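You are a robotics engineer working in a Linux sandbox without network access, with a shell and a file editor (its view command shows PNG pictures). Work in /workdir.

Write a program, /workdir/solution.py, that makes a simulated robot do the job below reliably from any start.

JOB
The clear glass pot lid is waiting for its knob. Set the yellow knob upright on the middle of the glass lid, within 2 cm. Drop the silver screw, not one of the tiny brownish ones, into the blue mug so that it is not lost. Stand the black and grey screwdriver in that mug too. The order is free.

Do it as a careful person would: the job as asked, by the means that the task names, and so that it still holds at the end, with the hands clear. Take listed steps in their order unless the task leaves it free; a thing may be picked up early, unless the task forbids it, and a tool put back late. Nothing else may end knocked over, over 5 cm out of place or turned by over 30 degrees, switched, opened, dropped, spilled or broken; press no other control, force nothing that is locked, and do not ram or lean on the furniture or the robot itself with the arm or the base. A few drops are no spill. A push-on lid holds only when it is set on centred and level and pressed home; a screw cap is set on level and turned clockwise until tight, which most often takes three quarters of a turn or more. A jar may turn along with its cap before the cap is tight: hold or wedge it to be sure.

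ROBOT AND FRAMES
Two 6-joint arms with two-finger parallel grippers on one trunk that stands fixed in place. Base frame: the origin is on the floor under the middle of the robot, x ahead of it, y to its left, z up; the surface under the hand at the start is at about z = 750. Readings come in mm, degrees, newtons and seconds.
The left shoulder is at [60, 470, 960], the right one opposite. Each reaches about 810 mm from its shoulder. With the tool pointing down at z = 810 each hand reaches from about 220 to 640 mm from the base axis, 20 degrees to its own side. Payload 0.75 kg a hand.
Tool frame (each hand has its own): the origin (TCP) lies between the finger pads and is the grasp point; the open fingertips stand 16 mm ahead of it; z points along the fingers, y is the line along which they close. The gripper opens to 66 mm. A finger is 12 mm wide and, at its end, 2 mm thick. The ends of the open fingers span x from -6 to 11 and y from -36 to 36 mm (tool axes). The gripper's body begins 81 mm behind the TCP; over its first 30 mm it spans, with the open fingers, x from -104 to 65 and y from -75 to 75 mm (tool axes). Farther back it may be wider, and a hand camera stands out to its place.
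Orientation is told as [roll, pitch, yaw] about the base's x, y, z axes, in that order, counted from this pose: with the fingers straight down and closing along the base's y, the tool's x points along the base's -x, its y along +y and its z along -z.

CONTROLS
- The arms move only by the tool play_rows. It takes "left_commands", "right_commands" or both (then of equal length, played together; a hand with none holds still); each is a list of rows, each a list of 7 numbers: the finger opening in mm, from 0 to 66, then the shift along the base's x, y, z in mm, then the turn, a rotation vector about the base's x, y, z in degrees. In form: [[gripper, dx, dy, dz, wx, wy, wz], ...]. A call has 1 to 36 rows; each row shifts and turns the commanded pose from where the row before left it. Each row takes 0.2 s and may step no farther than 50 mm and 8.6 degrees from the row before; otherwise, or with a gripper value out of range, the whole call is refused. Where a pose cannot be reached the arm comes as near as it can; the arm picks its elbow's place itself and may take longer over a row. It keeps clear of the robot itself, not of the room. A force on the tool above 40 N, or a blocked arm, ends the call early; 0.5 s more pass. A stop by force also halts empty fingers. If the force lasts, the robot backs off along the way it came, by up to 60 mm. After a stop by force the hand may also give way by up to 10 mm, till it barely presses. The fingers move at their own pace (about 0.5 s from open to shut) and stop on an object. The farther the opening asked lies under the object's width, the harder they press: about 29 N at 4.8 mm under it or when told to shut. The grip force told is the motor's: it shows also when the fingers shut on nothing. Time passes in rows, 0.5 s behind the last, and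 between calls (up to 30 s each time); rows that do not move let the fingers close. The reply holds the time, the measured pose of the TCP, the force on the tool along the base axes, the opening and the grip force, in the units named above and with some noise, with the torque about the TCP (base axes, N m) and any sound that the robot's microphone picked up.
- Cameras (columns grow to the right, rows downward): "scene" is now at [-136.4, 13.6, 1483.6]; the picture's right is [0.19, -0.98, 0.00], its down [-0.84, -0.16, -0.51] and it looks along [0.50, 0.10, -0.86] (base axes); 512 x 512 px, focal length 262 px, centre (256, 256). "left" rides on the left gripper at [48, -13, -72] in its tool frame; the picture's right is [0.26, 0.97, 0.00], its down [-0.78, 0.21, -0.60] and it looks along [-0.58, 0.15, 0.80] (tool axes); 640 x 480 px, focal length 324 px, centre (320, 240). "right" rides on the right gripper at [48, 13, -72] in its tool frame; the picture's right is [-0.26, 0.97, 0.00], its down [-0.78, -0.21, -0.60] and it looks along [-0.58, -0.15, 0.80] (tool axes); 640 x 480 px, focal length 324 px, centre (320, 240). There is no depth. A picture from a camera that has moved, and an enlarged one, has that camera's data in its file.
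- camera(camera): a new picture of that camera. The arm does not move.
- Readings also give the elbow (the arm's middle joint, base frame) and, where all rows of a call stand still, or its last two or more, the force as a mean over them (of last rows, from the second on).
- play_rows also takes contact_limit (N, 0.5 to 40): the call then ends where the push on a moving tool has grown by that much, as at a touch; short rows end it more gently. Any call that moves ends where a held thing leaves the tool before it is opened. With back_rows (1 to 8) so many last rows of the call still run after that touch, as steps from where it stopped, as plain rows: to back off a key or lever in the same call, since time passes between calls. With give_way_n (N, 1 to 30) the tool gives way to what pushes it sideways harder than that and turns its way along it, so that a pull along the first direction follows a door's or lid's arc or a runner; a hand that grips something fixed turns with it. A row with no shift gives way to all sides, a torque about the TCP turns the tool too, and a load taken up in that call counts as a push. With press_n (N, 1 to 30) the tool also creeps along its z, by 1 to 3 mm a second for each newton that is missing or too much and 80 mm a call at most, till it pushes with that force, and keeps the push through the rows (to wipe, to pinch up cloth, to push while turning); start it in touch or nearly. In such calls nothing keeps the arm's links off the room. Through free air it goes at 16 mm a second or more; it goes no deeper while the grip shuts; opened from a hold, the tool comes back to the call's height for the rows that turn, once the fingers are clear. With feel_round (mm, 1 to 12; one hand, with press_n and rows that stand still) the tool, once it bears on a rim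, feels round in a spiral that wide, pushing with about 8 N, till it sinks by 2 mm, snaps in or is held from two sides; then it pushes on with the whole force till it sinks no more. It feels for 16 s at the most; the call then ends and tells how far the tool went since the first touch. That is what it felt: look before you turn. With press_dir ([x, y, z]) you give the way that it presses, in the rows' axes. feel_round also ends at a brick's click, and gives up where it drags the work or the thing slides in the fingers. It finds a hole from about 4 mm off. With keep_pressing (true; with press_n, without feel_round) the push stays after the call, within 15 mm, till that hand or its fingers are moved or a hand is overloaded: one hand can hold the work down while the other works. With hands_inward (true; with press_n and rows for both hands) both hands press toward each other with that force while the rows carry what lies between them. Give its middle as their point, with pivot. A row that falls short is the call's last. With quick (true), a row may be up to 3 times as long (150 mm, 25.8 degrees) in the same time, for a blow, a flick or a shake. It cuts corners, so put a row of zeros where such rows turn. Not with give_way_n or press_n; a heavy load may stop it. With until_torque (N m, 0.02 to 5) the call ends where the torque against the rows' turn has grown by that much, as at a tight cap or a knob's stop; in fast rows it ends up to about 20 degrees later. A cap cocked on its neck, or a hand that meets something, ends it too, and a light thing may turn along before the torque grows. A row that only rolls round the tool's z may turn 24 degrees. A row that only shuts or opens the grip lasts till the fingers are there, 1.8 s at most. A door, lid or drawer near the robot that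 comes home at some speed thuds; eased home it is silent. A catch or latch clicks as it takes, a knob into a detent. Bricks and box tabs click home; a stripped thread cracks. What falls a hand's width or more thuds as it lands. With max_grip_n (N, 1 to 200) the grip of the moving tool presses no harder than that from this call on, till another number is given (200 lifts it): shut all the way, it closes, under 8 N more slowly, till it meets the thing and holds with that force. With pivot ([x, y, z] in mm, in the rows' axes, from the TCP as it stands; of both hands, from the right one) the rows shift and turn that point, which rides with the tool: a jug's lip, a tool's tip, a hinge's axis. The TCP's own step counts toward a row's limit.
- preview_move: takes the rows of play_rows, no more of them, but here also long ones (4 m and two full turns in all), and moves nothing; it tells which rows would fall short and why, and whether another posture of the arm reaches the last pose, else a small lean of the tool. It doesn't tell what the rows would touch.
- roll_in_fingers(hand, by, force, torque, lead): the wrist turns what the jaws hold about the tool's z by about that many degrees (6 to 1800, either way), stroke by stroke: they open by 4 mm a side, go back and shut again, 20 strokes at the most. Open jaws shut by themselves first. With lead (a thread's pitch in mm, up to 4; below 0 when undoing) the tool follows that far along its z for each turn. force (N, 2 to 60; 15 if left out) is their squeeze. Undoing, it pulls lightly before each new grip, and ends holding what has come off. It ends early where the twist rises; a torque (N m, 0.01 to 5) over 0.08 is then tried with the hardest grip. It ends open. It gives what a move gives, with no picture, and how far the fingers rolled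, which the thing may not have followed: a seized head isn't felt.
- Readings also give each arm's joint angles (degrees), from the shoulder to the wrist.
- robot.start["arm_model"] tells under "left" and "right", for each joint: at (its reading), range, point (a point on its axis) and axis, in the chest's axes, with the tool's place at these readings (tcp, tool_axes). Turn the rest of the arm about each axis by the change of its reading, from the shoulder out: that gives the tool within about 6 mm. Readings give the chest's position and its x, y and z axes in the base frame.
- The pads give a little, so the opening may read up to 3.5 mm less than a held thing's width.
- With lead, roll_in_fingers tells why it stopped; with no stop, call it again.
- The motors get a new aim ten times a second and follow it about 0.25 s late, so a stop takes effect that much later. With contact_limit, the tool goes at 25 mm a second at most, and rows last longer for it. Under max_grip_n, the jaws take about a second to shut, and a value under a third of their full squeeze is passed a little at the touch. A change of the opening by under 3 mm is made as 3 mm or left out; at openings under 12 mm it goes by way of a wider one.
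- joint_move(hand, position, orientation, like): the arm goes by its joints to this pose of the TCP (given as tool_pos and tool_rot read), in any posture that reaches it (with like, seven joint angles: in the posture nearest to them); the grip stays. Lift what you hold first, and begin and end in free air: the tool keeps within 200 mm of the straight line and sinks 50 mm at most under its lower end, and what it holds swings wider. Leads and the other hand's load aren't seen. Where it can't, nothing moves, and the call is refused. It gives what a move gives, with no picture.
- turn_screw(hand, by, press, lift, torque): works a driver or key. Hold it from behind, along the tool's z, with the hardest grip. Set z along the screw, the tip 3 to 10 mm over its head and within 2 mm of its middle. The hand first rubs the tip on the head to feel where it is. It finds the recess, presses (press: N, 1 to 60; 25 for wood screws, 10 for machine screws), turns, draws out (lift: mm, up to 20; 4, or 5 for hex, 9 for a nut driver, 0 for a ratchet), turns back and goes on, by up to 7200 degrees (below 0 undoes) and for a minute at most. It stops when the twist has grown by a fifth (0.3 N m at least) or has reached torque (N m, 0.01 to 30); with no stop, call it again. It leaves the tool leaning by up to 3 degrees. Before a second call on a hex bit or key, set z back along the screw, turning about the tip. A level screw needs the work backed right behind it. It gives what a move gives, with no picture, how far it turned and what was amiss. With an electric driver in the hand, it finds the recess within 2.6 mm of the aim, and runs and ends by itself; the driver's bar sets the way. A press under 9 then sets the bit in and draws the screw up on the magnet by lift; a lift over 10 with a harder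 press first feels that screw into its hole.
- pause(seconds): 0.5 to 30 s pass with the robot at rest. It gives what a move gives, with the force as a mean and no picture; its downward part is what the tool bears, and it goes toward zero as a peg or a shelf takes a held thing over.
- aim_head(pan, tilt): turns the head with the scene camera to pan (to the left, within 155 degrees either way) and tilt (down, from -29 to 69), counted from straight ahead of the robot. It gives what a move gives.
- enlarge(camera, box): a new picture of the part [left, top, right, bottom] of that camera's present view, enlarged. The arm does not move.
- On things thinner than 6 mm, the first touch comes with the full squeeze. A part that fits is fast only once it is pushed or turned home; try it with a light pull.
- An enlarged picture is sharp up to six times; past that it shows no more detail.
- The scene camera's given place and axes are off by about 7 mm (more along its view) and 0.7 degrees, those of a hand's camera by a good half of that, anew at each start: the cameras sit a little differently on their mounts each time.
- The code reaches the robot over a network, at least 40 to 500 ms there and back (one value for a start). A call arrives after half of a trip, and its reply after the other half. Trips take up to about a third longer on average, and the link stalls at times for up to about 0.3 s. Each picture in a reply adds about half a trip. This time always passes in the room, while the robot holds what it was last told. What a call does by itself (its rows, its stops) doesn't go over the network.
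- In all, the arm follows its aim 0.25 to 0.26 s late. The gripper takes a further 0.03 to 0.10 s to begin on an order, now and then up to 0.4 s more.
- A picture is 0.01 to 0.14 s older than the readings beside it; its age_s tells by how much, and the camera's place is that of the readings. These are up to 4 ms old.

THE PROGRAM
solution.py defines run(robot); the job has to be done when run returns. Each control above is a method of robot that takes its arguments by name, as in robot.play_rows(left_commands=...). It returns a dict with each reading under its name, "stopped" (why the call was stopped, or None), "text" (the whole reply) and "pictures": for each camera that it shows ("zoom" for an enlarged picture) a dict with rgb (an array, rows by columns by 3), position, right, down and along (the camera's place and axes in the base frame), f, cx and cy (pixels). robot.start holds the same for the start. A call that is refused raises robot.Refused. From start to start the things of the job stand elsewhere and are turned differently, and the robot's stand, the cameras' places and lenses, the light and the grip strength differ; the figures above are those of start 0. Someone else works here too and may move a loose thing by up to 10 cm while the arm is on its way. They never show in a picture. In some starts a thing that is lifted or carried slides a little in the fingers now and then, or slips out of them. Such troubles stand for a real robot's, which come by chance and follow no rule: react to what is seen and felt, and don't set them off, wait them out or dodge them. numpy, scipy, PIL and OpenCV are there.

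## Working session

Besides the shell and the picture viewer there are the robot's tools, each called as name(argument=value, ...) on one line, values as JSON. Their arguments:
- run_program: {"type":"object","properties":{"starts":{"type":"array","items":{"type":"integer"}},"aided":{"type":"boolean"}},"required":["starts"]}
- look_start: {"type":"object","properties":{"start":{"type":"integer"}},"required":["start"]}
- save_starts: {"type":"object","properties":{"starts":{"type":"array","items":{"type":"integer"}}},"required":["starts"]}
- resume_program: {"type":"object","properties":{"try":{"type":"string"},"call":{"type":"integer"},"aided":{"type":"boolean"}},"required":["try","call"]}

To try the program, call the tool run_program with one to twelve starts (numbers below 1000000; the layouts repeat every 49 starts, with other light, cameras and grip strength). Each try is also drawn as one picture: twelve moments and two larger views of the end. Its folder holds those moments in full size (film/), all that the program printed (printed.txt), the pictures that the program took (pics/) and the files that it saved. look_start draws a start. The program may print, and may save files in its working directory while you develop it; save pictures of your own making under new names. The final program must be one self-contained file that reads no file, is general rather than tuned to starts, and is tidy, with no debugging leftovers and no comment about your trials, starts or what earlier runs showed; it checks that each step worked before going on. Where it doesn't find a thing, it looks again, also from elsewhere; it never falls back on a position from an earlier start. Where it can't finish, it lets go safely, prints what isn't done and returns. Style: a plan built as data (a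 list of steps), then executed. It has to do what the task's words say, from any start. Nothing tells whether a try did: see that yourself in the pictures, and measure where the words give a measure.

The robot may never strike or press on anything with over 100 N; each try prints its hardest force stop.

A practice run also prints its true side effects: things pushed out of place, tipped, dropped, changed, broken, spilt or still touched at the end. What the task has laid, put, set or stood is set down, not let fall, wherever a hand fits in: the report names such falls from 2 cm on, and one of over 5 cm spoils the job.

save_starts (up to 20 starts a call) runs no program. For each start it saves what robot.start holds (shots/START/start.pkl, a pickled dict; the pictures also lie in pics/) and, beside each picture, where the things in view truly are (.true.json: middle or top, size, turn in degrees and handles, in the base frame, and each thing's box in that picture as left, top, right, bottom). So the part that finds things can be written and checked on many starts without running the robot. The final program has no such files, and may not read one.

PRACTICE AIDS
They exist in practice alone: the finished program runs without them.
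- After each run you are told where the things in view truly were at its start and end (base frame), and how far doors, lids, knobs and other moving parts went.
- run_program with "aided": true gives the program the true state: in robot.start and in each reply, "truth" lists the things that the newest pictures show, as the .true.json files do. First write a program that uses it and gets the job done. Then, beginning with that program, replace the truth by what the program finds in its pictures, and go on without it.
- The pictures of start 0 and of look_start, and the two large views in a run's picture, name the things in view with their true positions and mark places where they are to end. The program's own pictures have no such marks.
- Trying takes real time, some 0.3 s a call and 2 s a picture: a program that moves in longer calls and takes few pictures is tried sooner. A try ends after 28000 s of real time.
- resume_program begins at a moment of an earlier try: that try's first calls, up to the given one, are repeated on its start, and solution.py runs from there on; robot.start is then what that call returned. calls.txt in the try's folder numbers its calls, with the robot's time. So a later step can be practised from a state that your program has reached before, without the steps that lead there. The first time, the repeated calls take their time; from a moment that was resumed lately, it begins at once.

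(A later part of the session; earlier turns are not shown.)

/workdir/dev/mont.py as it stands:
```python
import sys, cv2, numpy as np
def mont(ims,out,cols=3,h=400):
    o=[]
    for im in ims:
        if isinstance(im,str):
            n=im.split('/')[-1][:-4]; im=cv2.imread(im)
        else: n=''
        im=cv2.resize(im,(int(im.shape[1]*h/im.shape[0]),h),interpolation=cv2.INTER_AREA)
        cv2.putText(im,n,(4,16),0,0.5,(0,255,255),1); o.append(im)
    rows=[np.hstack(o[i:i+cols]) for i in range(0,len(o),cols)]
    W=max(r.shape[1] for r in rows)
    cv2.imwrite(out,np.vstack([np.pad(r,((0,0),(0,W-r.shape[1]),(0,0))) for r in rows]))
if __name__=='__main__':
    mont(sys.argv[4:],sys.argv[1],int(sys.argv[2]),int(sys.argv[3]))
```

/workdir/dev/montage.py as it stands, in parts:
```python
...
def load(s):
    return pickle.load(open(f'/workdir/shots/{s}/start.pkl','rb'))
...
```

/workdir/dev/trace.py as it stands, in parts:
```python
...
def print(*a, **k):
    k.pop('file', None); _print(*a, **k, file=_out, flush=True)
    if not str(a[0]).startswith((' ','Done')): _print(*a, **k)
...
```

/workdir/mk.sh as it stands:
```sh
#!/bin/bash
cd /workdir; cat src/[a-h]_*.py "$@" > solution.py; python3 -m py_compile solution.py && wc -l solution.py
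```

run_program(starts=[35,36,37,38,39])

```text
start 35: the program ran to its end; ended at 304 s after 214 calls; force stops 0; side effects: none; picture: runs/030_start35/film.png
truly, at the start (base frame, mm): lid knob middle [304.0, 375.0, 762.0], turned -57.0 degrees; glass lid middle [633.0, 192.0, 761.0], turned 177.0 degrees; mug middle [490.0, -233.0, 797.0], turned -169.0 degrees; cross-head screwdriver middle [350.0, -152.0, 762.0], turned 0.0 degrees; round base cover middle [641.0, -58.0, 848.0], turned -90.0 degrees; black screw middle [641.0, -58.0, 844.0], turned -90.0 degrees; electric pot middle [610.0, -59.0, 802.0], turned -90.0 degrees; power bank middle [516.0, 530.0, 762.0], turned -85.0 degrees
truly, at the end (base frame, mm): lid knob middle [637.0, 191.0, 783.0], turned -28.0 degrees; glass lid middle [633.0, 192.0, 761.0], turned 177.0 degrees; mug middle [492.0, -232.0, 797.0], turned -171.0 degrees; cross-head screwdriver middle [501.0, -227.0, 869.0], turned -51.0 degrees; power bank middle [516.0, 530.0, 762.0], turned -85.0 degrees; microfibre cloth middle [596.0, -480.0, 772.0], its own corners [[626.0, -392.0, 753.0], [708.0, -560.0, 757.0], [566.0, -560.0, 759.0], [538.0, -400.0, 753.0]], 38% lying open; click pen middle [622.0, 430.0, 758.0], turned -104.0 degrees
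truly, parts that move: power bank button slides from 0 (shut) to 1 (open) mm: -0 at the start, -0 to -0 on the way, -0 at the end; pot switch turns from -12 (shut) to 12 (open) degrees: -12 at the start, -12 to -12 on the way, -12 at the end; lid latch turns from 0 (shut) to 60 (open) degrees: -0 at the start, -0 to -0 on the way, -0 at the end; rice cooker lid turns from 0 (shut) to 93 (open) degrees: -0 at the start, -0 to -0 on the way, -0 at the end; cook lever slides from 0 (shut) to 12 (open) mm: -0 at the start, -0 to -0 on the way, -0 at the end
Done: the knob stands on the middle of the lid
Done: the silver screw is in the mug
Done: the screwdriver stands in the mug

start 36: the program ran to its end; ended at 525 s after 357 calls; force stops 0; side effects: none; picture: runs/030_start36/film.png
truly, at the start (base frame, mm): lid knob middle [435.0, 365.0, 762.0], turned 121.0 degrees; glass lid middle [517.0, 157.0, 761.0], turned 88.0 degrees; silver screw middle [307.0, 100.0, 757.0], turned -122.0 degrees; mug middle [460.0, -158.0, 797.0], turned -90.0 degrees; cross-head screwdriver middle [350.0, -152.0, 762.0], turned 0.0 degrees; round base cover middle [641.0, -58.0, 848.0], turned -90.0 degrees; electric pot middle [610.0, -59.0, 802.0], turned -90.0 degrees
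truly, at the end (base frame, mm): lid knob middle [519.0, 150.0, 783.0], turned 153.0 degrees; glass lid middle [517.0, 157.0, 761.0], turned 88.0 degrees; mug middle [460.0, -158.0, 797.0], turned -90.0 degrees; cross-head screwdriver middle [489.0, -132.0, 864.0], turned 24.0 degrees; power bank middle [516.0, 529.0, 762.0], turned -85.0 degrees; microfibre cloth middle [596.0, -480.0, 772.0], its own corners [[626.0, -392.0, 753.0], [708.0, -560.0, 757.0], [566.0, -561.0, 759.0], [538.0, -400.0, 753.0]], 38% lying open; click pen middle [622.0, 430.0, 758.0], turned -104.0 degrees
truly, parts that move: power bank button slides from 0 (shut) to 1 (open) mm: -0 at the start, -0 to -0 on the way, -0 at the end; pen button slides from 0 (shut) to 5 (open) mm: -0 at the start, -0 to -0 on the way, -0 at the end; pot switch turns from -12 (shut) to 12 (open) degrees: -12 at the start, -12 to -12 on the way, -12 at the end; cook lever slides from 0 (shut) to 12 (open) mm: -0 at the start, -0 to -0 on the way, -0 at the end
Setback: the knob is not where it was.
Setback: the fingers would not settle around the screw.
Done: the knob stands on the middle of the lid
Done: the silver screw is in the mug
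Done: the screwdriver stands in the mug

start 37: the program ran to its end; ended at 340 s after 283 calls; force stops 0; side effects: none; picture: runs/030_start37/film.png
truly, at the start (base frame, mm): lid knob middle [371.0, 298.0, 762.0], turned -177.0 degrees; glass lid middle [591.0, 188.0, 761.0], turned -62.0 degrees; silver screw middle [379.0, 89.0, 757.0], turned 108.0 degrees; mug middle [481.0, -211.0, 797.0], turned -178.0 degrees; cross-head screwdriver middle [350.0, -152.0, 762.0], turned 0.0 degrees; round base cover middle [641.0, -58.0, 848.0], turned -90.0 degrees; electric pot middle [610.0, -59.0, 802.0], turned -90.0 degrees; pot switch middle [670.0, 23.0, 826.0], turned to -12.0 degrees (shut -12.0, open 12.0)
truly, at the end (base frame, mm): lid knob middle [591.0, 189.0, 783.0], turned 152.0 degrees; glass lid middle [591.0, 188.0, 761.0], turned -62.0 degrees; silver screw middle [496.0, -216.0, 760.0], turned -46.0 degrees; mug middle [481.0, -211.0, 797.0], turned -178.0 degrees; cross-head screwdriver middle [506.0, -178.0, 869.0], turned -10.0 degrees; power bank middle [516.0, 529.0, 762.0], turned -85.0 degrees; microfibre cloth middle [596.0, -480.0, 772.0], its own corners [[626.0, -392.0, 753.0], [708.0, -560.0, 757.0], [566.0, -561.0, 759.0], [538.0, -400.0, 753.0]], 38% lying open; click pen middle [622.0, 430.0, 758.0], turned -104.0 degrees
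truly, parts that move: pot switch turns from -12 (shut) to 12 (open) degrees: -12 at the start, -12 to -12 on the way, -12 at the end; power bank button slides from 0 (shut) to 1 (open) mm: -0 at the start, -0 to -0 on the way, -0 at the end; cook lever slides from 0 (shut) to 12 (open) mm: -0 at the start, -0 to -0 on the way, -0 at the end; rice cooker lid turns from 0 (shut) to 93 (open) degrees: -0 at the start, -0 to -0 on the way, -0 at the end; lid latch turns from 0 (shut) to 60 (open) degrees: -0 at the start, -0 to -0 on the way, -0 at the end
Done: the knob stands on the middle of the lid
Done: the silver screw is in the mug
Done: the screwdriver stands in the mug

start 38: the program ran to its end; ended at 416 s after 274 calls; force stops 0; side effects: none; picture: runs/030_start38/film.png
truly, at the start (base frame, mm): lid knob middle [395.0, 354.0, 762.0], turned 89.0 degrees; glass lid middle [621.0, 190.0, 761.0], turned 15.0 degrees; silver screw middle [444.0, 55.0, 757.0], turned -108.0 degrees; mug middle [577.0, -210.0, 797.0], turned 15.0 degrees; cross-head screwdriver middle [400.0, -102.0, 762.0], turned 0.0 degrees; round base cover middle [691.0, -8.0, 848.0], turned -90.0 degrees; electric pot middle [660.0, -9.0, 802.0], turned -90.0 degrees
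truly, at the end (base frame, mm): lid knob middle [630.0, 185.0, 783.0], turned 151.0 degrees; glass lid middle [621.0, 190.0, 761.0], turned 15.0 degrees; silver screw middle [564.0, -216.0, 760.0], turned 146.0 degrees; mug middle [577.0, -210.0, 797.0], turned 15.0 degrees; cross-head screwdriver middle [574.0, -185.0, 871.0], turned -34.0 degrees; power bank middle [566.0, 579.0, 762.0], turned -85.0 degrees
truly, parts that move: power bank button slides from 0 (shut) to 1 (open) mm: -0 at the start, -0 to -0 on the way, -0 at the end; cook lever slides from 0 (shut) to 12 (open) mm: -0 at the start, -0 to -0 on the way, -0 at the end; pot switch turns from -12 (shut) to 12 (open) degrees: -12 at the start, -12 to -12 on the way, -12 at the end; lid latch turns from 0 (shut) to 60 (open) degrees: -0 at the start, -0 to -0 on the way, -0 at the end; rice cooker lid turns from 0 (shut) to 93 (open) degrees: -0 at the start, -0 to -0 on the way, -0 at the end
Done: the knob stands on the middle of the lid
Done: the silver screw is in the mug
Done: the screwdriver stands in the mug

start 39: the program ran to its end; ended at 394 s after 286 calls; force stops 0; side effects: none; picture: runs/030_start39/film.png
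truly, at the start (base frame, mm): lid knob middle [404.0, 323.0, 762.0], turned 22.0 degrees; glass lid middle [603.0, 237.0, 761.0], turned -49.0 degrees; silver screw middle [407.0, 137.0, 757.0], turned 44.0 degrees; mug middle [510.0, -108.0, 797.0], turned -90.0 degrees; cross-head screwdriver middle [400.0, -102.0, 762.0], turned 0.0 degrees
truly, at the end (base frame, mm): lid knob middle [608.0, 231.0, 783.0], turned -32.0 degrees; glass lid middle [603.0, 237.0, 761.0], turned -49.0 degrees; silver screw middle [514.0, -88.0, 760.0], turned 31.0 degrees; mug middle [510.0, -108.0, 797.0], turned -90.0 degrees; cross-head screwdriver middle [497.0, -60.0, 871.0], turned -8.0 degrees; power bank middle [566.0, 580.0, 762.0], turned -85.0 degrees
truly, parts that move: power bank button slides from 0 (shut) to 1 (open) mm: -0 at the start, -0 to -0 on the way, -0 at the end; cook lever slides from 0 (shut) to 12 (open) mm: -0 at the start, -0 to -0 on the way, -0 at the end; pot switch turns from -12 (shut) to 12 (open) degrees: -12 at the start, -12 to -12 on the way, -12 at the end; lid latch turns from 0 (shut) to 60 (open) degrees: -0 at the start, -0 to -0 on the way, -0 at the end
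Done: the knob stands on the middle of the lid
Done: the silver screw is in the mug
Done: the screwdriver stands in the mug
```

```bash
cd /workdir && cat > dev/inmug.py <<'E'
import sys,glob,json; sys.path.insert(0,'/workdir/dev')
from mont import mont
import cv2,numpy as np
ims=[]
for run in sys.argv[1:]:
    fs=sorted(glob.glob(f'/workdir/runs/{run}/pics/*.png'),key=lambda f:int(f.split('/')[-1].split('_')[0]))
    kinds=['z' if 'zoom' in f else 'h' for f in fs]
    # a hand picture from high over the mug, last of its group before a survey
    c=[]
    for i,f in enumerate(fs[:-1]):
        if kinds[i]=='h' and kinds[i+1]=='z':
            j=json.load(open(f[:-4]+'.json'))
            if j['along'][2]<-0.9 and j['position'][1]<30: c.append(f)
    for f in c[-1:]:
        im=np.uint8(np.clip(cv2.imread(f)[:300,150:490]*1.5,0,255)); cv2.putText(im,run[9:]+' '+f.split('/')[-1][:-4],(4,292),0,.6,(0,255,255),2); ims.append(im)
mont(ims,'/workdir/view/a.png',min(len(ims),5),300)
E
python3 dev/inmug.py 030_start35 030_start36
```

```text
(no output)
```

View /workdir/view/a.png

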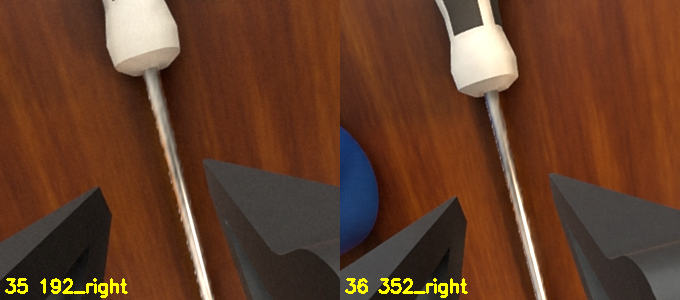

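View /workdir/runs/030_start36/film.png

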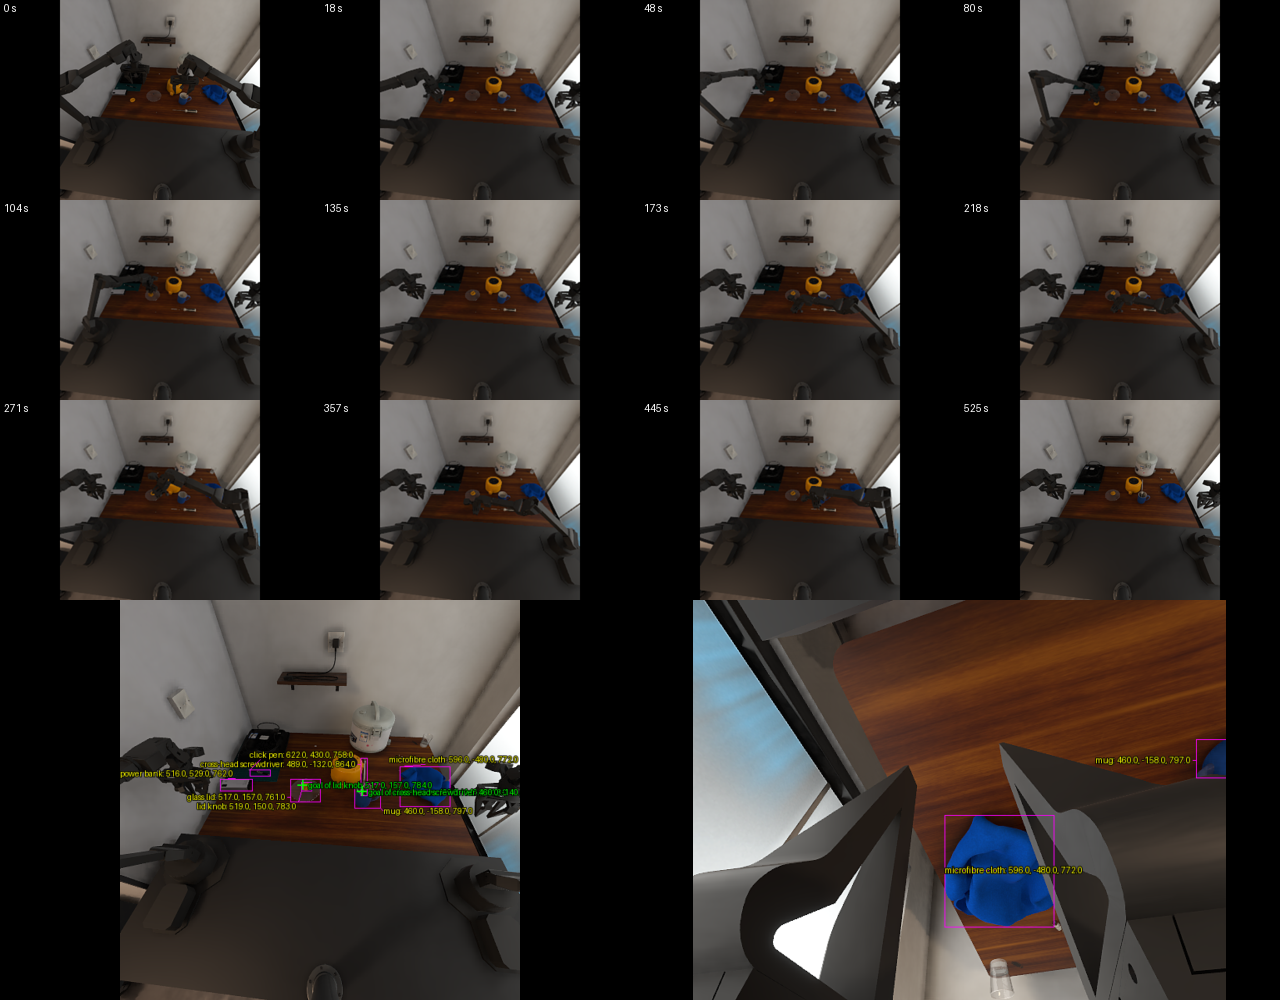

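```bash
cd /workdir && sed -i "s/j\['position'\]\[1\]<30/j['position'][1]<30 and j['position'][2]>925/" dev/inmug.py && python3 dev/inmug.py 030_start35 030_start36
```

```text
(no output)
```

View /workdir/view/a.png

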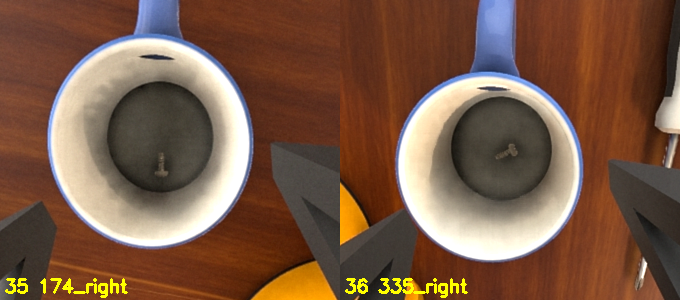

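run_program(starts=[40,41,42,43,44])

```text
start 40: the program ran to its end; ended at 325 s after 273 calls; force stops 0; side effects: none; picture: runs/031_start40/film.png
truly, at the start (base frame, mm): lid knob middle [488.0, 291.0, 762.0], turned -5.0 degrees; glass lid middle [640.0, 162.0, 761.0], turned 125.0 degrees; silver screw middle [364.0, 88.0, 757.0], turned -179.0 degrees; mug middle [494.0, -251.0, 797.0], turned -159.0 degrees; cross-head screwdriver middle [400.0, -152.0, 762.0], turned 0.0 degrees; round base cover middle [691.0, -58.0, 848.0], turned -90.0 degrees; electric pot middle [660.0, -59.0, 802.0], turned -90.0 degrees; pot switch middle [720.0, 23.0, 826.0], turned to -12.0 degrees (shut -12.0, open 12.0)
truly, at the end (base frame, mm): lid knob middle [643.0, 162.0, 783.0], turned -32.0 degrees; glass lid middle [640.0, 162.0, 761.0], turned 125.0 degrees; silver screw middle [523.0, -224.0, 760.0], turned -88.0 degrees; mug middle [496.0, -249.0, 797.0], turned -159.0 degrees; cross-head screwdriver middle [528.0, -240.0, 869.0], turned -11.0 degrees; power bank middle [566.0, 529.0, 762.0], turned -85.0 degrees
truly, parts that move: pot switch turns from -12 (shut) to 12 (open) degrees: -12 at the start, -12 to -12 on the way, -12 at the end; power bank button slides from 0 (shut) to 1 (open) mm: -0 at the start, -0 to -0 on the way, -0 at the end; cook lever slides from 0 (shut) to 12 (open) mm: -0 at the start, -0 to -0 on the way, -0 at the end; lid latch turns from 0 (shut) to 60 (open) degrees: -0 at the start, -0 to -0 on the way, -0 at the end
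Setback: the load slipped out of the fingers.
Done: the knob stands on the middle of the lid
Done: the silver screw is in the mug
Done: the screwdriver stands in the mug

start 41: the program ran to its end; ended at 322 s after 219 calls; force stops 0; side effects: none; picture: runs/031_start41/film.png
truly, at the start (base frame, mm): lid knob middle [323.0, 344.0, 762.0], turned 98.0 degrees; glass lid middle [556.0, 191.0, 761.0], turned 29.0 degrees; silver screw middle [326.0, -18.0, 757.0], turned 48.0 degrees; mug middle [472.0, -284.0, 797.0], turned -110.0 degrees; cross-head screwdriver middle [350.0, -152.0, 762.0], turned 0.0 degrees
truly, at the end (base frame, mm): lid knob middle [561.0, 191.0, 783.0], turned 149.0 degrees; glass lid middle [556.0, 191.0, 761.0], turned 28.0 degrees; mug middle [472.0, -284.0, 797.0], turned -110.0 degrees; cross-head screwdriver middle [474.0, -234.0, 871.0], turned -54.0 degrees; power bank middle [516.0, 530.0, 762.0], turned -85.0 degrees; microfibre cloth middle [596.0, -480.0, 772.0], its own corners [[626.0, -392.0, 753.0], [708.0, -560.0, 757.0], [566.0, -560.0, 759.0], [538.0, -400.0, 753.0]], 38% lying open; click pen middle [622.0, 430.0, 758.0], turned -104.0 degrees
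truly, parts that move: power bank button slides from 0 (shut) to 1 (open) mm: -0 at the start, -0 to -0 on the way, -0 at the end; cook lever slides from 0 (shut) to 12 (open) mm: -0 at the start, -0 to -0 on the way, -0 at the end; lid latch turns from 0 (shut) to 60 (open) degrees: -0 at the start, -0 to -0 on the way, -0 at the end
Done: the knob stands on the middle of the lid
Done: the silver screw is in the mug
Done: the screwdriver stands in the mug

start 42: the program ran to its end; ended at 364 s after 284 calls; force stops 0; side effects: none; picture: runs/031_start42/film.png
truly, at the start (base frame, mm): lid knob middle [346.0, 407.0, 762.0], turned 166.0 degrees; glass lid middle [588.0, 238.0, 761.0], turned 152.0 degrees; silver screw middle [442.0, 0.0, 757.0], turned 144.0 degrees; mug middle [479.0, -192.0, 797.0], turned -22.0 degrees; cross-head screwdriver middle [350.0, -102.0, 762.0], turned 0.0 degrees
truly, at the end (base frame, mm): lid knob middle [593.0, 236.0, 783.0], turned 153.0 degrees; glass lid middle [588.0, 238.0, 761.0], turned 152.0 degrees; mug middle [479.0, -192.0, 797.0], turned -22.0 degrees; cross-head screwdriver middle [462.0, -186.0, 869.0], turned -113.0 degrees; power bank middle [516.0, 579.0, 762.0], turned -85.0 degrees; microfibre cloth middle [596.0, -430.0, 772.0], its own corners [[626.0, -342.0, 753.0], [708.0, -510.0, 757.0], [566.0, -511.0, 759.0], [538.0, -350.0, 753.0]], 38% lying open; click pen middle [622.0, 480.0, 758.0], turned -104.0 degrees
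truly, parts that move: power bank button slides from 0 (shut) to 1 (open) mm: -0 at the start, -0 to -0 on the way, -0 at the end; pen button slides from 0 (shut) to 5 (open) mm: -0 at the start, -0 to -0 on the way, -0 at the end; lid latch turns from 0 (shut) to 60 (open) degrees: -0 at the start, -0 to -0 on the way, -0 at the end; cook lever slides from 0 (shut) to 12 (open) mm: -0 at the start, -0 to -0 on the way, -0 at the end
Setback: the knob is not where it was.
Setback: the right arm was stopped: stopped in row 7 (right hand): the held thing left the tool; the commanded pose is now the measured one.
Setback: the load slipped out of the fingers.
Done: the knob stands on the middle of the lid
Done: the silver screw is in the mug
Done: the screwdriver stands in the mug

start 43: the program ran to its end; ended at 357 s after 277 calls; force stops 0; side effects: none; picture: runs/031_start43/film.png
truly, at the start (base frame, mm): lid knob middle [307.0, 311.0, 762.0], turned -174.0 degrees; glass lid middle [527.0, 303.0, 761.0], turned -53.0 degrees; silver screw middle [436.0, 168.0, 757.0], turned -149.0 degrees; mug middle [569.0, -127.0, 797.0], turned 6.0 degrees; cross-head screwdriver middle [350.0, -52.0, 762.0], turned 0.0 degrees; round base cover middle [641.0, 42.0, 848.0], turned -90.0 degrees
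truly, at the end (base frame, mm): lid knob middle [529.0, 302.0, 783.0], turned 164.0 degrees; glass lid middle [527.0, 303.0, 761.0], turned -53.0 degrees; silver screw middle [545.0, -128.0, 760.0], turned 140.0 degrees; mug middle [569.0, -127.0, 797.0], turned 6.0 degrees; cross-head screwdriver middle [563.0, -102.0, 868.0], turned -24.0 degrees; power bank middle [516.0, 629.0, 762.0], turned -85.0 degrees; microfibre cloth middle [596.0, -380.0, 772.0], its own corners [[626.0, -292.0, 753.0], [708.0, -460.0, 757.0], [566.0, -461.0, 759.0], [538.0, -300.0, 753.0]], 38% lying open; click pen middle [622.0, 530.0, 758.0], turned -104.0 degrees
truly, parts that move: power bank button slides from 0 (shut) to 1 (open) mm: -0 at the start, -0 to -0 on the way, -0 at the end; pot switch turns from -12 (shut) to 12 (open) degrees: -12 at the start, -12 to -12 on the way, -12 at the end; rice cooker lid turns from 0 (shut) to 93 (open) degrees: -0 at the start, -0 to -0 on the way, -0 at the end; cook lever slides from 0 (shut) to 12 (open) mm: -0 at the start, -0 to -0 on the way, -0 at the end; lid latch turns from 0 (shut) to 60 (open) degrees: -0 at the start, -0 to -0 on the way, -0 at the end
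Done: the knob stands on the middle of the lid
Done: the silver screw is in the mug
Done: the screwdriver stands in the mug

start 44: the program ran to its end; ended at 294 s after 219 calls; force stops 0; side effects: none; picture: runs/031_start44/film.png
truly, at the start (base frame, mm): lid knob middle [329.0, 445.0, 762.0], turned -32.0 degrees; glass lid middle [407.0, 264.0, 761.0], turned 140.0 degrees; silver screw middle [420.0, 12.0, 757.0], turned 109.0 degrees; mug middle [470.0, -208.0, 797.0], turned -10.0 degrees; cross-head screwdriver middle [350.0, -102.0, 762.0], turned 0.0 degrees; round base cover middle [641.0, -8.0, 848.0], turned -90.0 degrees; black screw middle [641.0, -8.0, 844.0], turned -90.0 degrees; electric pot middle [610.0, -9.0, 802.0], turned -90.0 degrees
truly, at the end (base frame, mm): lid knob middle [406.0, 262.0, 783.0], turned -32.0 degrees; glass lid middle [407.0, 264.0, 761.0], turned 140.0 degrees; mug middle [470.0, -208.0, 797.0], turned -10.0 degrees; cross-head screwdriver middle [460.0, -176.0, 865.0], turned -21.0 degrees; power bank middle [516.0, 579.0, 762.0], turned -85.0 degrees; microfibre cloth middle [596.0, -430.0, 772.0], its own corners [[626.0, -342.0, 753.0], [708.0, -510.0, 757.0], [566.0, -511.0, 759.0], [538.0, -350.0, 753.0]], 38% lying open; click pen middle [622.0, 480.0, 758.0], turned -104.0 degrees
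truly, parts that move: power bank button slides from 0 (shut) to 1 (open) mm: -0 at the start, -0 to -0 on the way, -0 at the end; pen button slides from 0 (shut) to 5 (open) mm: -0 at the start, -0 to -0 on the way, -0 at the end
Done: the knob stands on the middle of the lid
Done: the silver screw is in the mug
Done: the screwdriver stands in the mug
```

```bash
cd /workdir && python3 dev/inmug.py 031_start41 031_start42 031_start44; for s in 40 42; do echo == $s; cat runs/031_start$s/printed.txt | cut -c1-110; grep -n -i "stop\|thud\|left the" runs/031_start$s/calls.txt | head -3; ls runs/031_start$s/pics/*.png | sed 's/.*\///; s/.png//' | awk -F_ '{k=$2; if(k!=p){printf " | %s:%s",k,$1}else printf "+"; p=k}'; echo; done
```

```text
== 40
Setback: the load slipped out of the fingers.
Done: the knob stands on the middle of the lid
Done: the silver screw is in the mug
Done: the screwdriver stands in the mug
 | left:000 | right:000 | scene:000+ | left:011++ | right:021++ | zoom:028+++++ | left:038++++ | zoom:085+++++ | left:097++++++ | zoom:161+++++ | right:171+++++++ | zoom:234+++++ | right:242 | zoom:245+++++ | right:254++ | zoom:279++++++++
== 42
Setback: the knob is not where it was.
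Setback: the right arm was stopped: stopped in row 7 (right hand): the held thing left the tool; the commanded
Setback: the load slipped out of the fingers.
Done: the knob stands on the middle of the lid
Done: the silver screw is in the mug
Done: the screwdriver stands in the mug
 | left:000 | right:000 | scene:000+ | left:011++ | right:021++ | zoom:028+++++ | left:038++ | zoom:048+++++ | left:058++++ | zoom:113+++++ | right:124++++++++++ | zoom:211+++++ | right:218 | zoom:222+++++ | right:231++ | zoom:259+++++ | right:268++ | zoom:290+++++++
```

View /workdir/view/a.png

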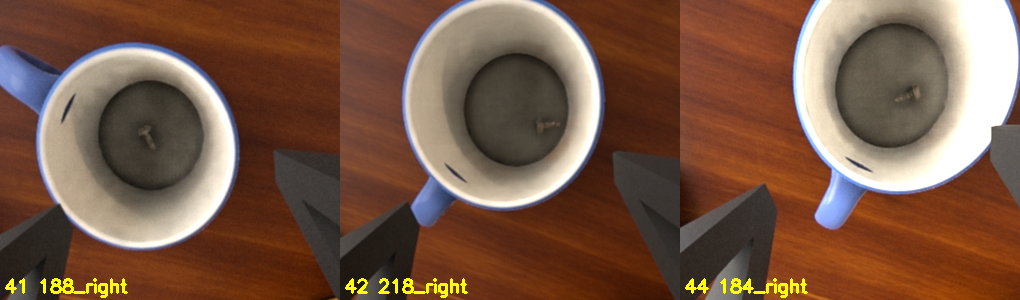

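```bash
cd /workdir && awk '{k=$4; if(k!=p){printf "\n%s@%s t=%s",k,$1,$2; n=0} else printf "+"; p=k}' runs/031_start40/calls.txt | awk -F'[@ ]' '$2>=105' | tr '\n' ' ' | cut -c1-2200; ls runs/031_start40/film; python3 - <<'E'
import sys,glob; sys.path.insert(0,'/workdir/dev')
from mont import mont
import cv2
fs=sorted(glob.glob('/workdir/runs/031_start40/pics/*.png'))
L=[f for f in fs if 'left' in f][-1:]+[f for f in fs if 'right' in f and 171<=int(f.split('/')[-1][:3])<234][-3:]+[f for f in fs if 'zoom' in f and int(f.split('/')[-1][:3])>=279][:3]
ims=[]
for f in L:
    im=cv2.imread(f); cv2.putText(im,f.split('/')[-1][:-4],(4,im.shape[0]-10),0,1.2,(0,255,255),2); ims.append(im)
mont(ims,'/workdir/view/a.png',4,240)
E
```

```text
camera@111 t=127.7 play_rows@112 t=128.8++++ preview_move@117 t=135.3 play_rows@118 t=137.1+++++++++++++++++ enlarge@136 t=164.3+++++ preview_move@142 t=165.3++ play_rows@145 t=170.6 camera@146 t=170.7 preview_move@147 t=170.9 play_rows@148 t=172.1 camera@149 t=172.2 play_rows@150 t=173.7 camera@151 t=173.8 play_rows@152 t=175.7 camera@153 t=175.7 play_rows@154 t=177.5 camera@155 t=177.5 play_rows@156 t=179.1++++++++ camera@165 t=188.6 play_rows@166 t=189.9+++++++++++++ camera@180 t=205.6 play_rows@181 t=206.9+++++++++ camera@191 t=217.4 play_rows@192 t=218.6++++ preview_move@197 t=226.4 play_rows@198 t=227.6++++ enlarge@203 t=237.3+++++ play_rows@209 t=243.6 camera@210 t=243.6 play_rows@211 t=245.9+ enlarge@213 t=250.8+++++ preview_move@219 t=252.7 play_rows@220 t=257.9 camera@221 t=257.9 preview_move@222 t=258.2 play_rows@223 t=259.6 camera@224 t=259.7 play_rows@225 t=261.7 camera@226 t=261.7 play_rows@227 t=263.4++++++++++++++++ enlarge@244 t=288.9 play_rows@245 t=290.6 enlarge@246 t=290.6 play_rows@247 t=292.1++ enlarge@250 t=294.7 play_rows@251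 t=297.4++++++++++++++++ enlarge@268 t=324.3+++++ 
00_0s.png
01_18s.png
02_35s.png
03_59s.png
04_79s.png
05_103s.png
06_120s.png
07_152s.png
08_184s.png
09_231s.png
10_272s.png
11_325s.png
```

View /workdir/view/a.png

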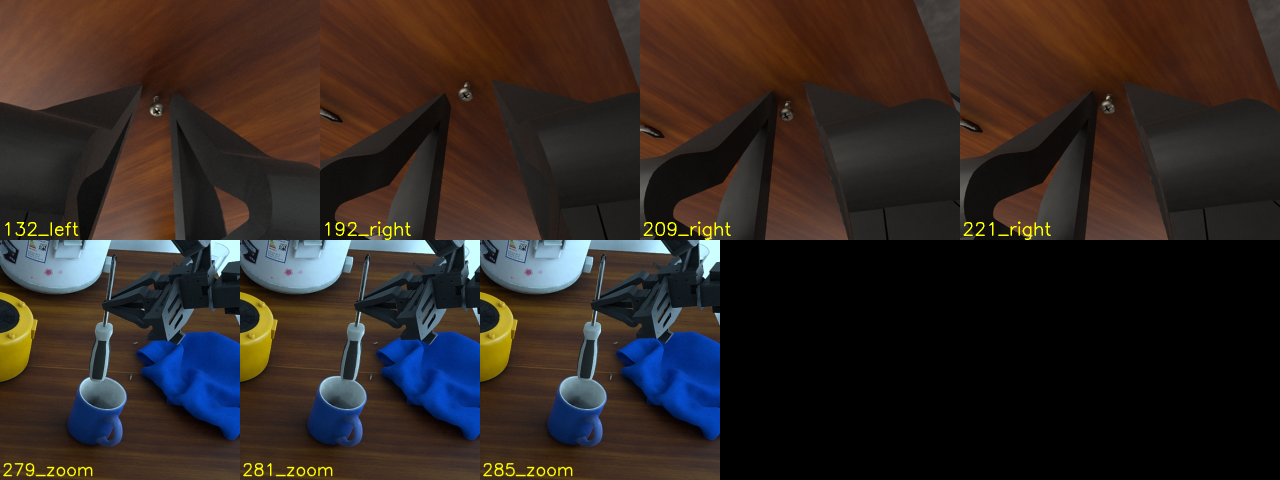

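```bash
cd /workdir && cat > solution.py <<'E'
def run(robot):
    def say(tag, r):
        print(tag, r.get('right_tool_pos'), 'width', r.get('right_width'), 'grip', r.get('right_gripper_force'), r.get('stopped'),
              [(t['centre'], t.get('tilt')) for t in r.get('truth') or [] if t['name'] == 'silver screw'])
    say('start', robot.start)
    say('camera', robot.camera(camera='right'))
    say('pause', robot.pause(seconds=0.5))
E
```

```text
(no output)
```

resume_program(try="runs/031_start40", call=198, aided=true)

```text
start 40: the program ran to its end; ended at 229 s after 2 calls; force stops 0; side effects: knob screw is still touched; picture: runs/032_start40/film.png
truly, at the start (base frame, mm): lid knob middle [488.0, 291.0, 762.0], turned -5.0 degrees; glass lid middle [640.0, 162.0, 761.0], turned 125.0 degrees; silver screw middle [364.0, 88.0, 757.0], turned -179.0 degrees; mug middle [494.0, -251.0, 797.0], turned -159.0 degrees; cross-head screwdriver middle [400.0, -152.0, 762.0], turned 0.0 degrees; round base cover middle [691.0, -58.0, 848.0], turned -90.0 degrees; electric pot middle [660.0, -59.0, 802.0], turned -90.0 degrees; pot switch middle [720.0, 23.0, 826.0], turned to -12.0 degrees (shut -12.0, open 12.0)
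truly, at the end (base frame, mm): lid knob middle [643.0, 162.0, 783.0], turned -32.0 degrees; glass lid middle [640.0, 162.0, 761.0], turned 125.0 degrees; silver screw middle [319.0, -4.0, 906.0], turned 168.0 degrees; mug middle [494.0, -251.0, 797.0], turned -159.0 degrees; cross-head screwdriver middle [400.0, -152.0, 762.0], turned 0.0 degrees; round base cover middle [691.0, -58.0, 848.0], turned -90.0 degrees; electric pot middle [660.0, -59.0, 802.0], turned -90.0 degrees; power bank middle [566.0, 529.0, 762.0], turned -85.0 degrees; pot switch middle [720.0, 23.0, 826.0], turned to -12.0 degrees (shut -12.0, open 12.0)
truly, parts that move: pot switch turns from -12 (shut) to 12 (open) degrees: -12 at the start, -12 to -12 on the way, -12 at the end; cook lever slides from 0 (shut) to 12 (open) mm: -0 at the start, -0 to -0 on the way, -0 at the end; lid latch turns from 0 (shut) to 60 (open) degrees: -0 at the start, -0 to -0 on the way, -0 at the end
start [320.1, -5.6, 909.3] width 4.4 grip 7.5 None [([319.0, -5.0, 906.0], 2)]
camera None width None grip None None [([319.0, -5.0, 906.0], 2)]
pause [320.2, -5.5, 909.6] width 4.4 grip 8.0 None [([319.0, -4.0, 906.0], 2)]
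```

resume_program(try="runs/031_start40", call=199, aided=true)

```text
start 40: the program ran to its end; ended at 232 s after 2 calls; force stops 0; side effects: knob screw is still touched; picture: runs/033_start40/film.png
truly, at the start (base frame, mm): lid knob middle [488.0, 291.0, 762.0], turned -5.0 degrees; glass lid middle [640.0, 162.0, 761.0], turned 125.0 degrees; silver screw middle [364.0, 88.0, 757.0], turned -179.0 degrees; mug middle [494.0, -251.0, 797.0], turned -159.0 degrees; cross-head screwdriver middle [400.0, -152.0, 762.0], turned 0.0 degrees; round base cover middle [691.0, -58.0, 848.0], turned -90.0 degrees; electric pot middle [660.0, -59.0, 802.0], turned -90.0 degrees; pot switch middle [720.0, 23.0, 826.0], turned to -12.0 degrees (shut -12.0, open 12.0)
truly, at the end (base frame, mm): lid knob middle [643.0, 162.0, 783.0], turned -32.0 degrees; glass lid middle [640.0, 162.0, 761.0], turned 125.0 degrees; silver screw middle [481.0, -252.0, 930.0], turned 138.0 degrees; mug middle [494.0, -251.0, 797.0], turned -159.0 degrees; cross-head screwdriver middle [400.0, -152.0, 762.0], turned 0.0 degrees; tiny screw middle [649.0, -340.0, 752.0], turned -15.0 degrees; round base cover middle [691.0, -58.0, 848.0], turned -90.0 degrees; electric pot middle [660.0, -59.0, 802.0], turned -90.0 degrees; microfibre cloth middle [646.0, -480.0, 772.0], its own corners [[676.0, -392.0, 753.0], [758.0, -560.0, 757.0], [616.0, -561.0, 759.0], [588.0, -400.0, 753.0]], 38% lying open; lid latch middle [863.0, -209.0, 922.0], turned to -0.0 degrees (shut 0.0, open 60.0); power bank middle [566.0, 529.0, 762.0], turned -85.0 degrees; power bank button middle [576.0, 587.0, 775.0], slid to -0.0 (shut 0.0, open 1.0); steel nut socket middle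 [856.0, -400.0, 756.0], turned -70.0 degrees
truly, parts that move: pot switch turns from -12 (shut) to 12 (open) degrees: -12 at the start, -12 to -12 on the way, -12 at the end; power bank button slides from 0 (shut) to 1 (open) mm: -0 at the start, -0 to -0 on the way, -0 at the end; lid latch turns from 0 (shut) to 60 (open) degrees: -0 at the start, -0 to -0 on the way, -0 at the end
start [481.6, -253.4, 934.4] width 4.4 grip 7.5 None [([481.0, -252.0, 930.0], 11)]
camera None width None grip None None [([481.0, -252.0, 930.0], 11)]
pause [481.5, -253.4, 934.5] width 4.4 grip 8.0 None [([481.0, -252.0, 930.0], 11)]
```

```bash
cd /workdir && sed -n 191,204p runs/031_start40/calls.txt | tr '\n' ';'; grep -h "grip .* 0 -> " runs/02[1-9]*/trace.txt | awk '{print $6}' | sort -n | awk '$1<4.4' | uniq -c | awk '{printf "%s(%s) ",$2,$1}'
```

```text
191 217.4 s camera;192 218.6 s play_rows;193 221.0 s play_rows;194 222.2 s play_rows;195 224.2 s play_rows;196 226.3 s play_rows;197 226.4 s preview_move;198 227.6 s play_rows;199 230.9 s play_rows;200 232.1 s play_rows;201 233.9 s play_rows;202 237.2 s play_rows;203 237.3 s enlarge;204 237.4 s enlarge;0.0(9) 2.1(1) 2.6(1) 2.7(1) 2.8(1) 2.9(2) 3.4(1) 4.1(1) 4.2(4) 
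```

```bash
cd /workdir && ./mk.sh && cmp solution.py final_candidate_1.py && wc -l solution.py && ls && ls runs | tail -20
```

```text
1377 solution.py
1377 solution.py
__pycache__
dev
final_candidate_1.py
mk.sh
pics
runs
shots
solution.py
src
start0
view
028_start73
028_start78
029_start113
029_start115
029_start124
029_start126
029_start130
029_start57
030_start35
030_start36
030_start37
030_start38
030_start39
031_start40
031_start41
031_start42
031_start43
031_start44
032_start40
033_start40
```

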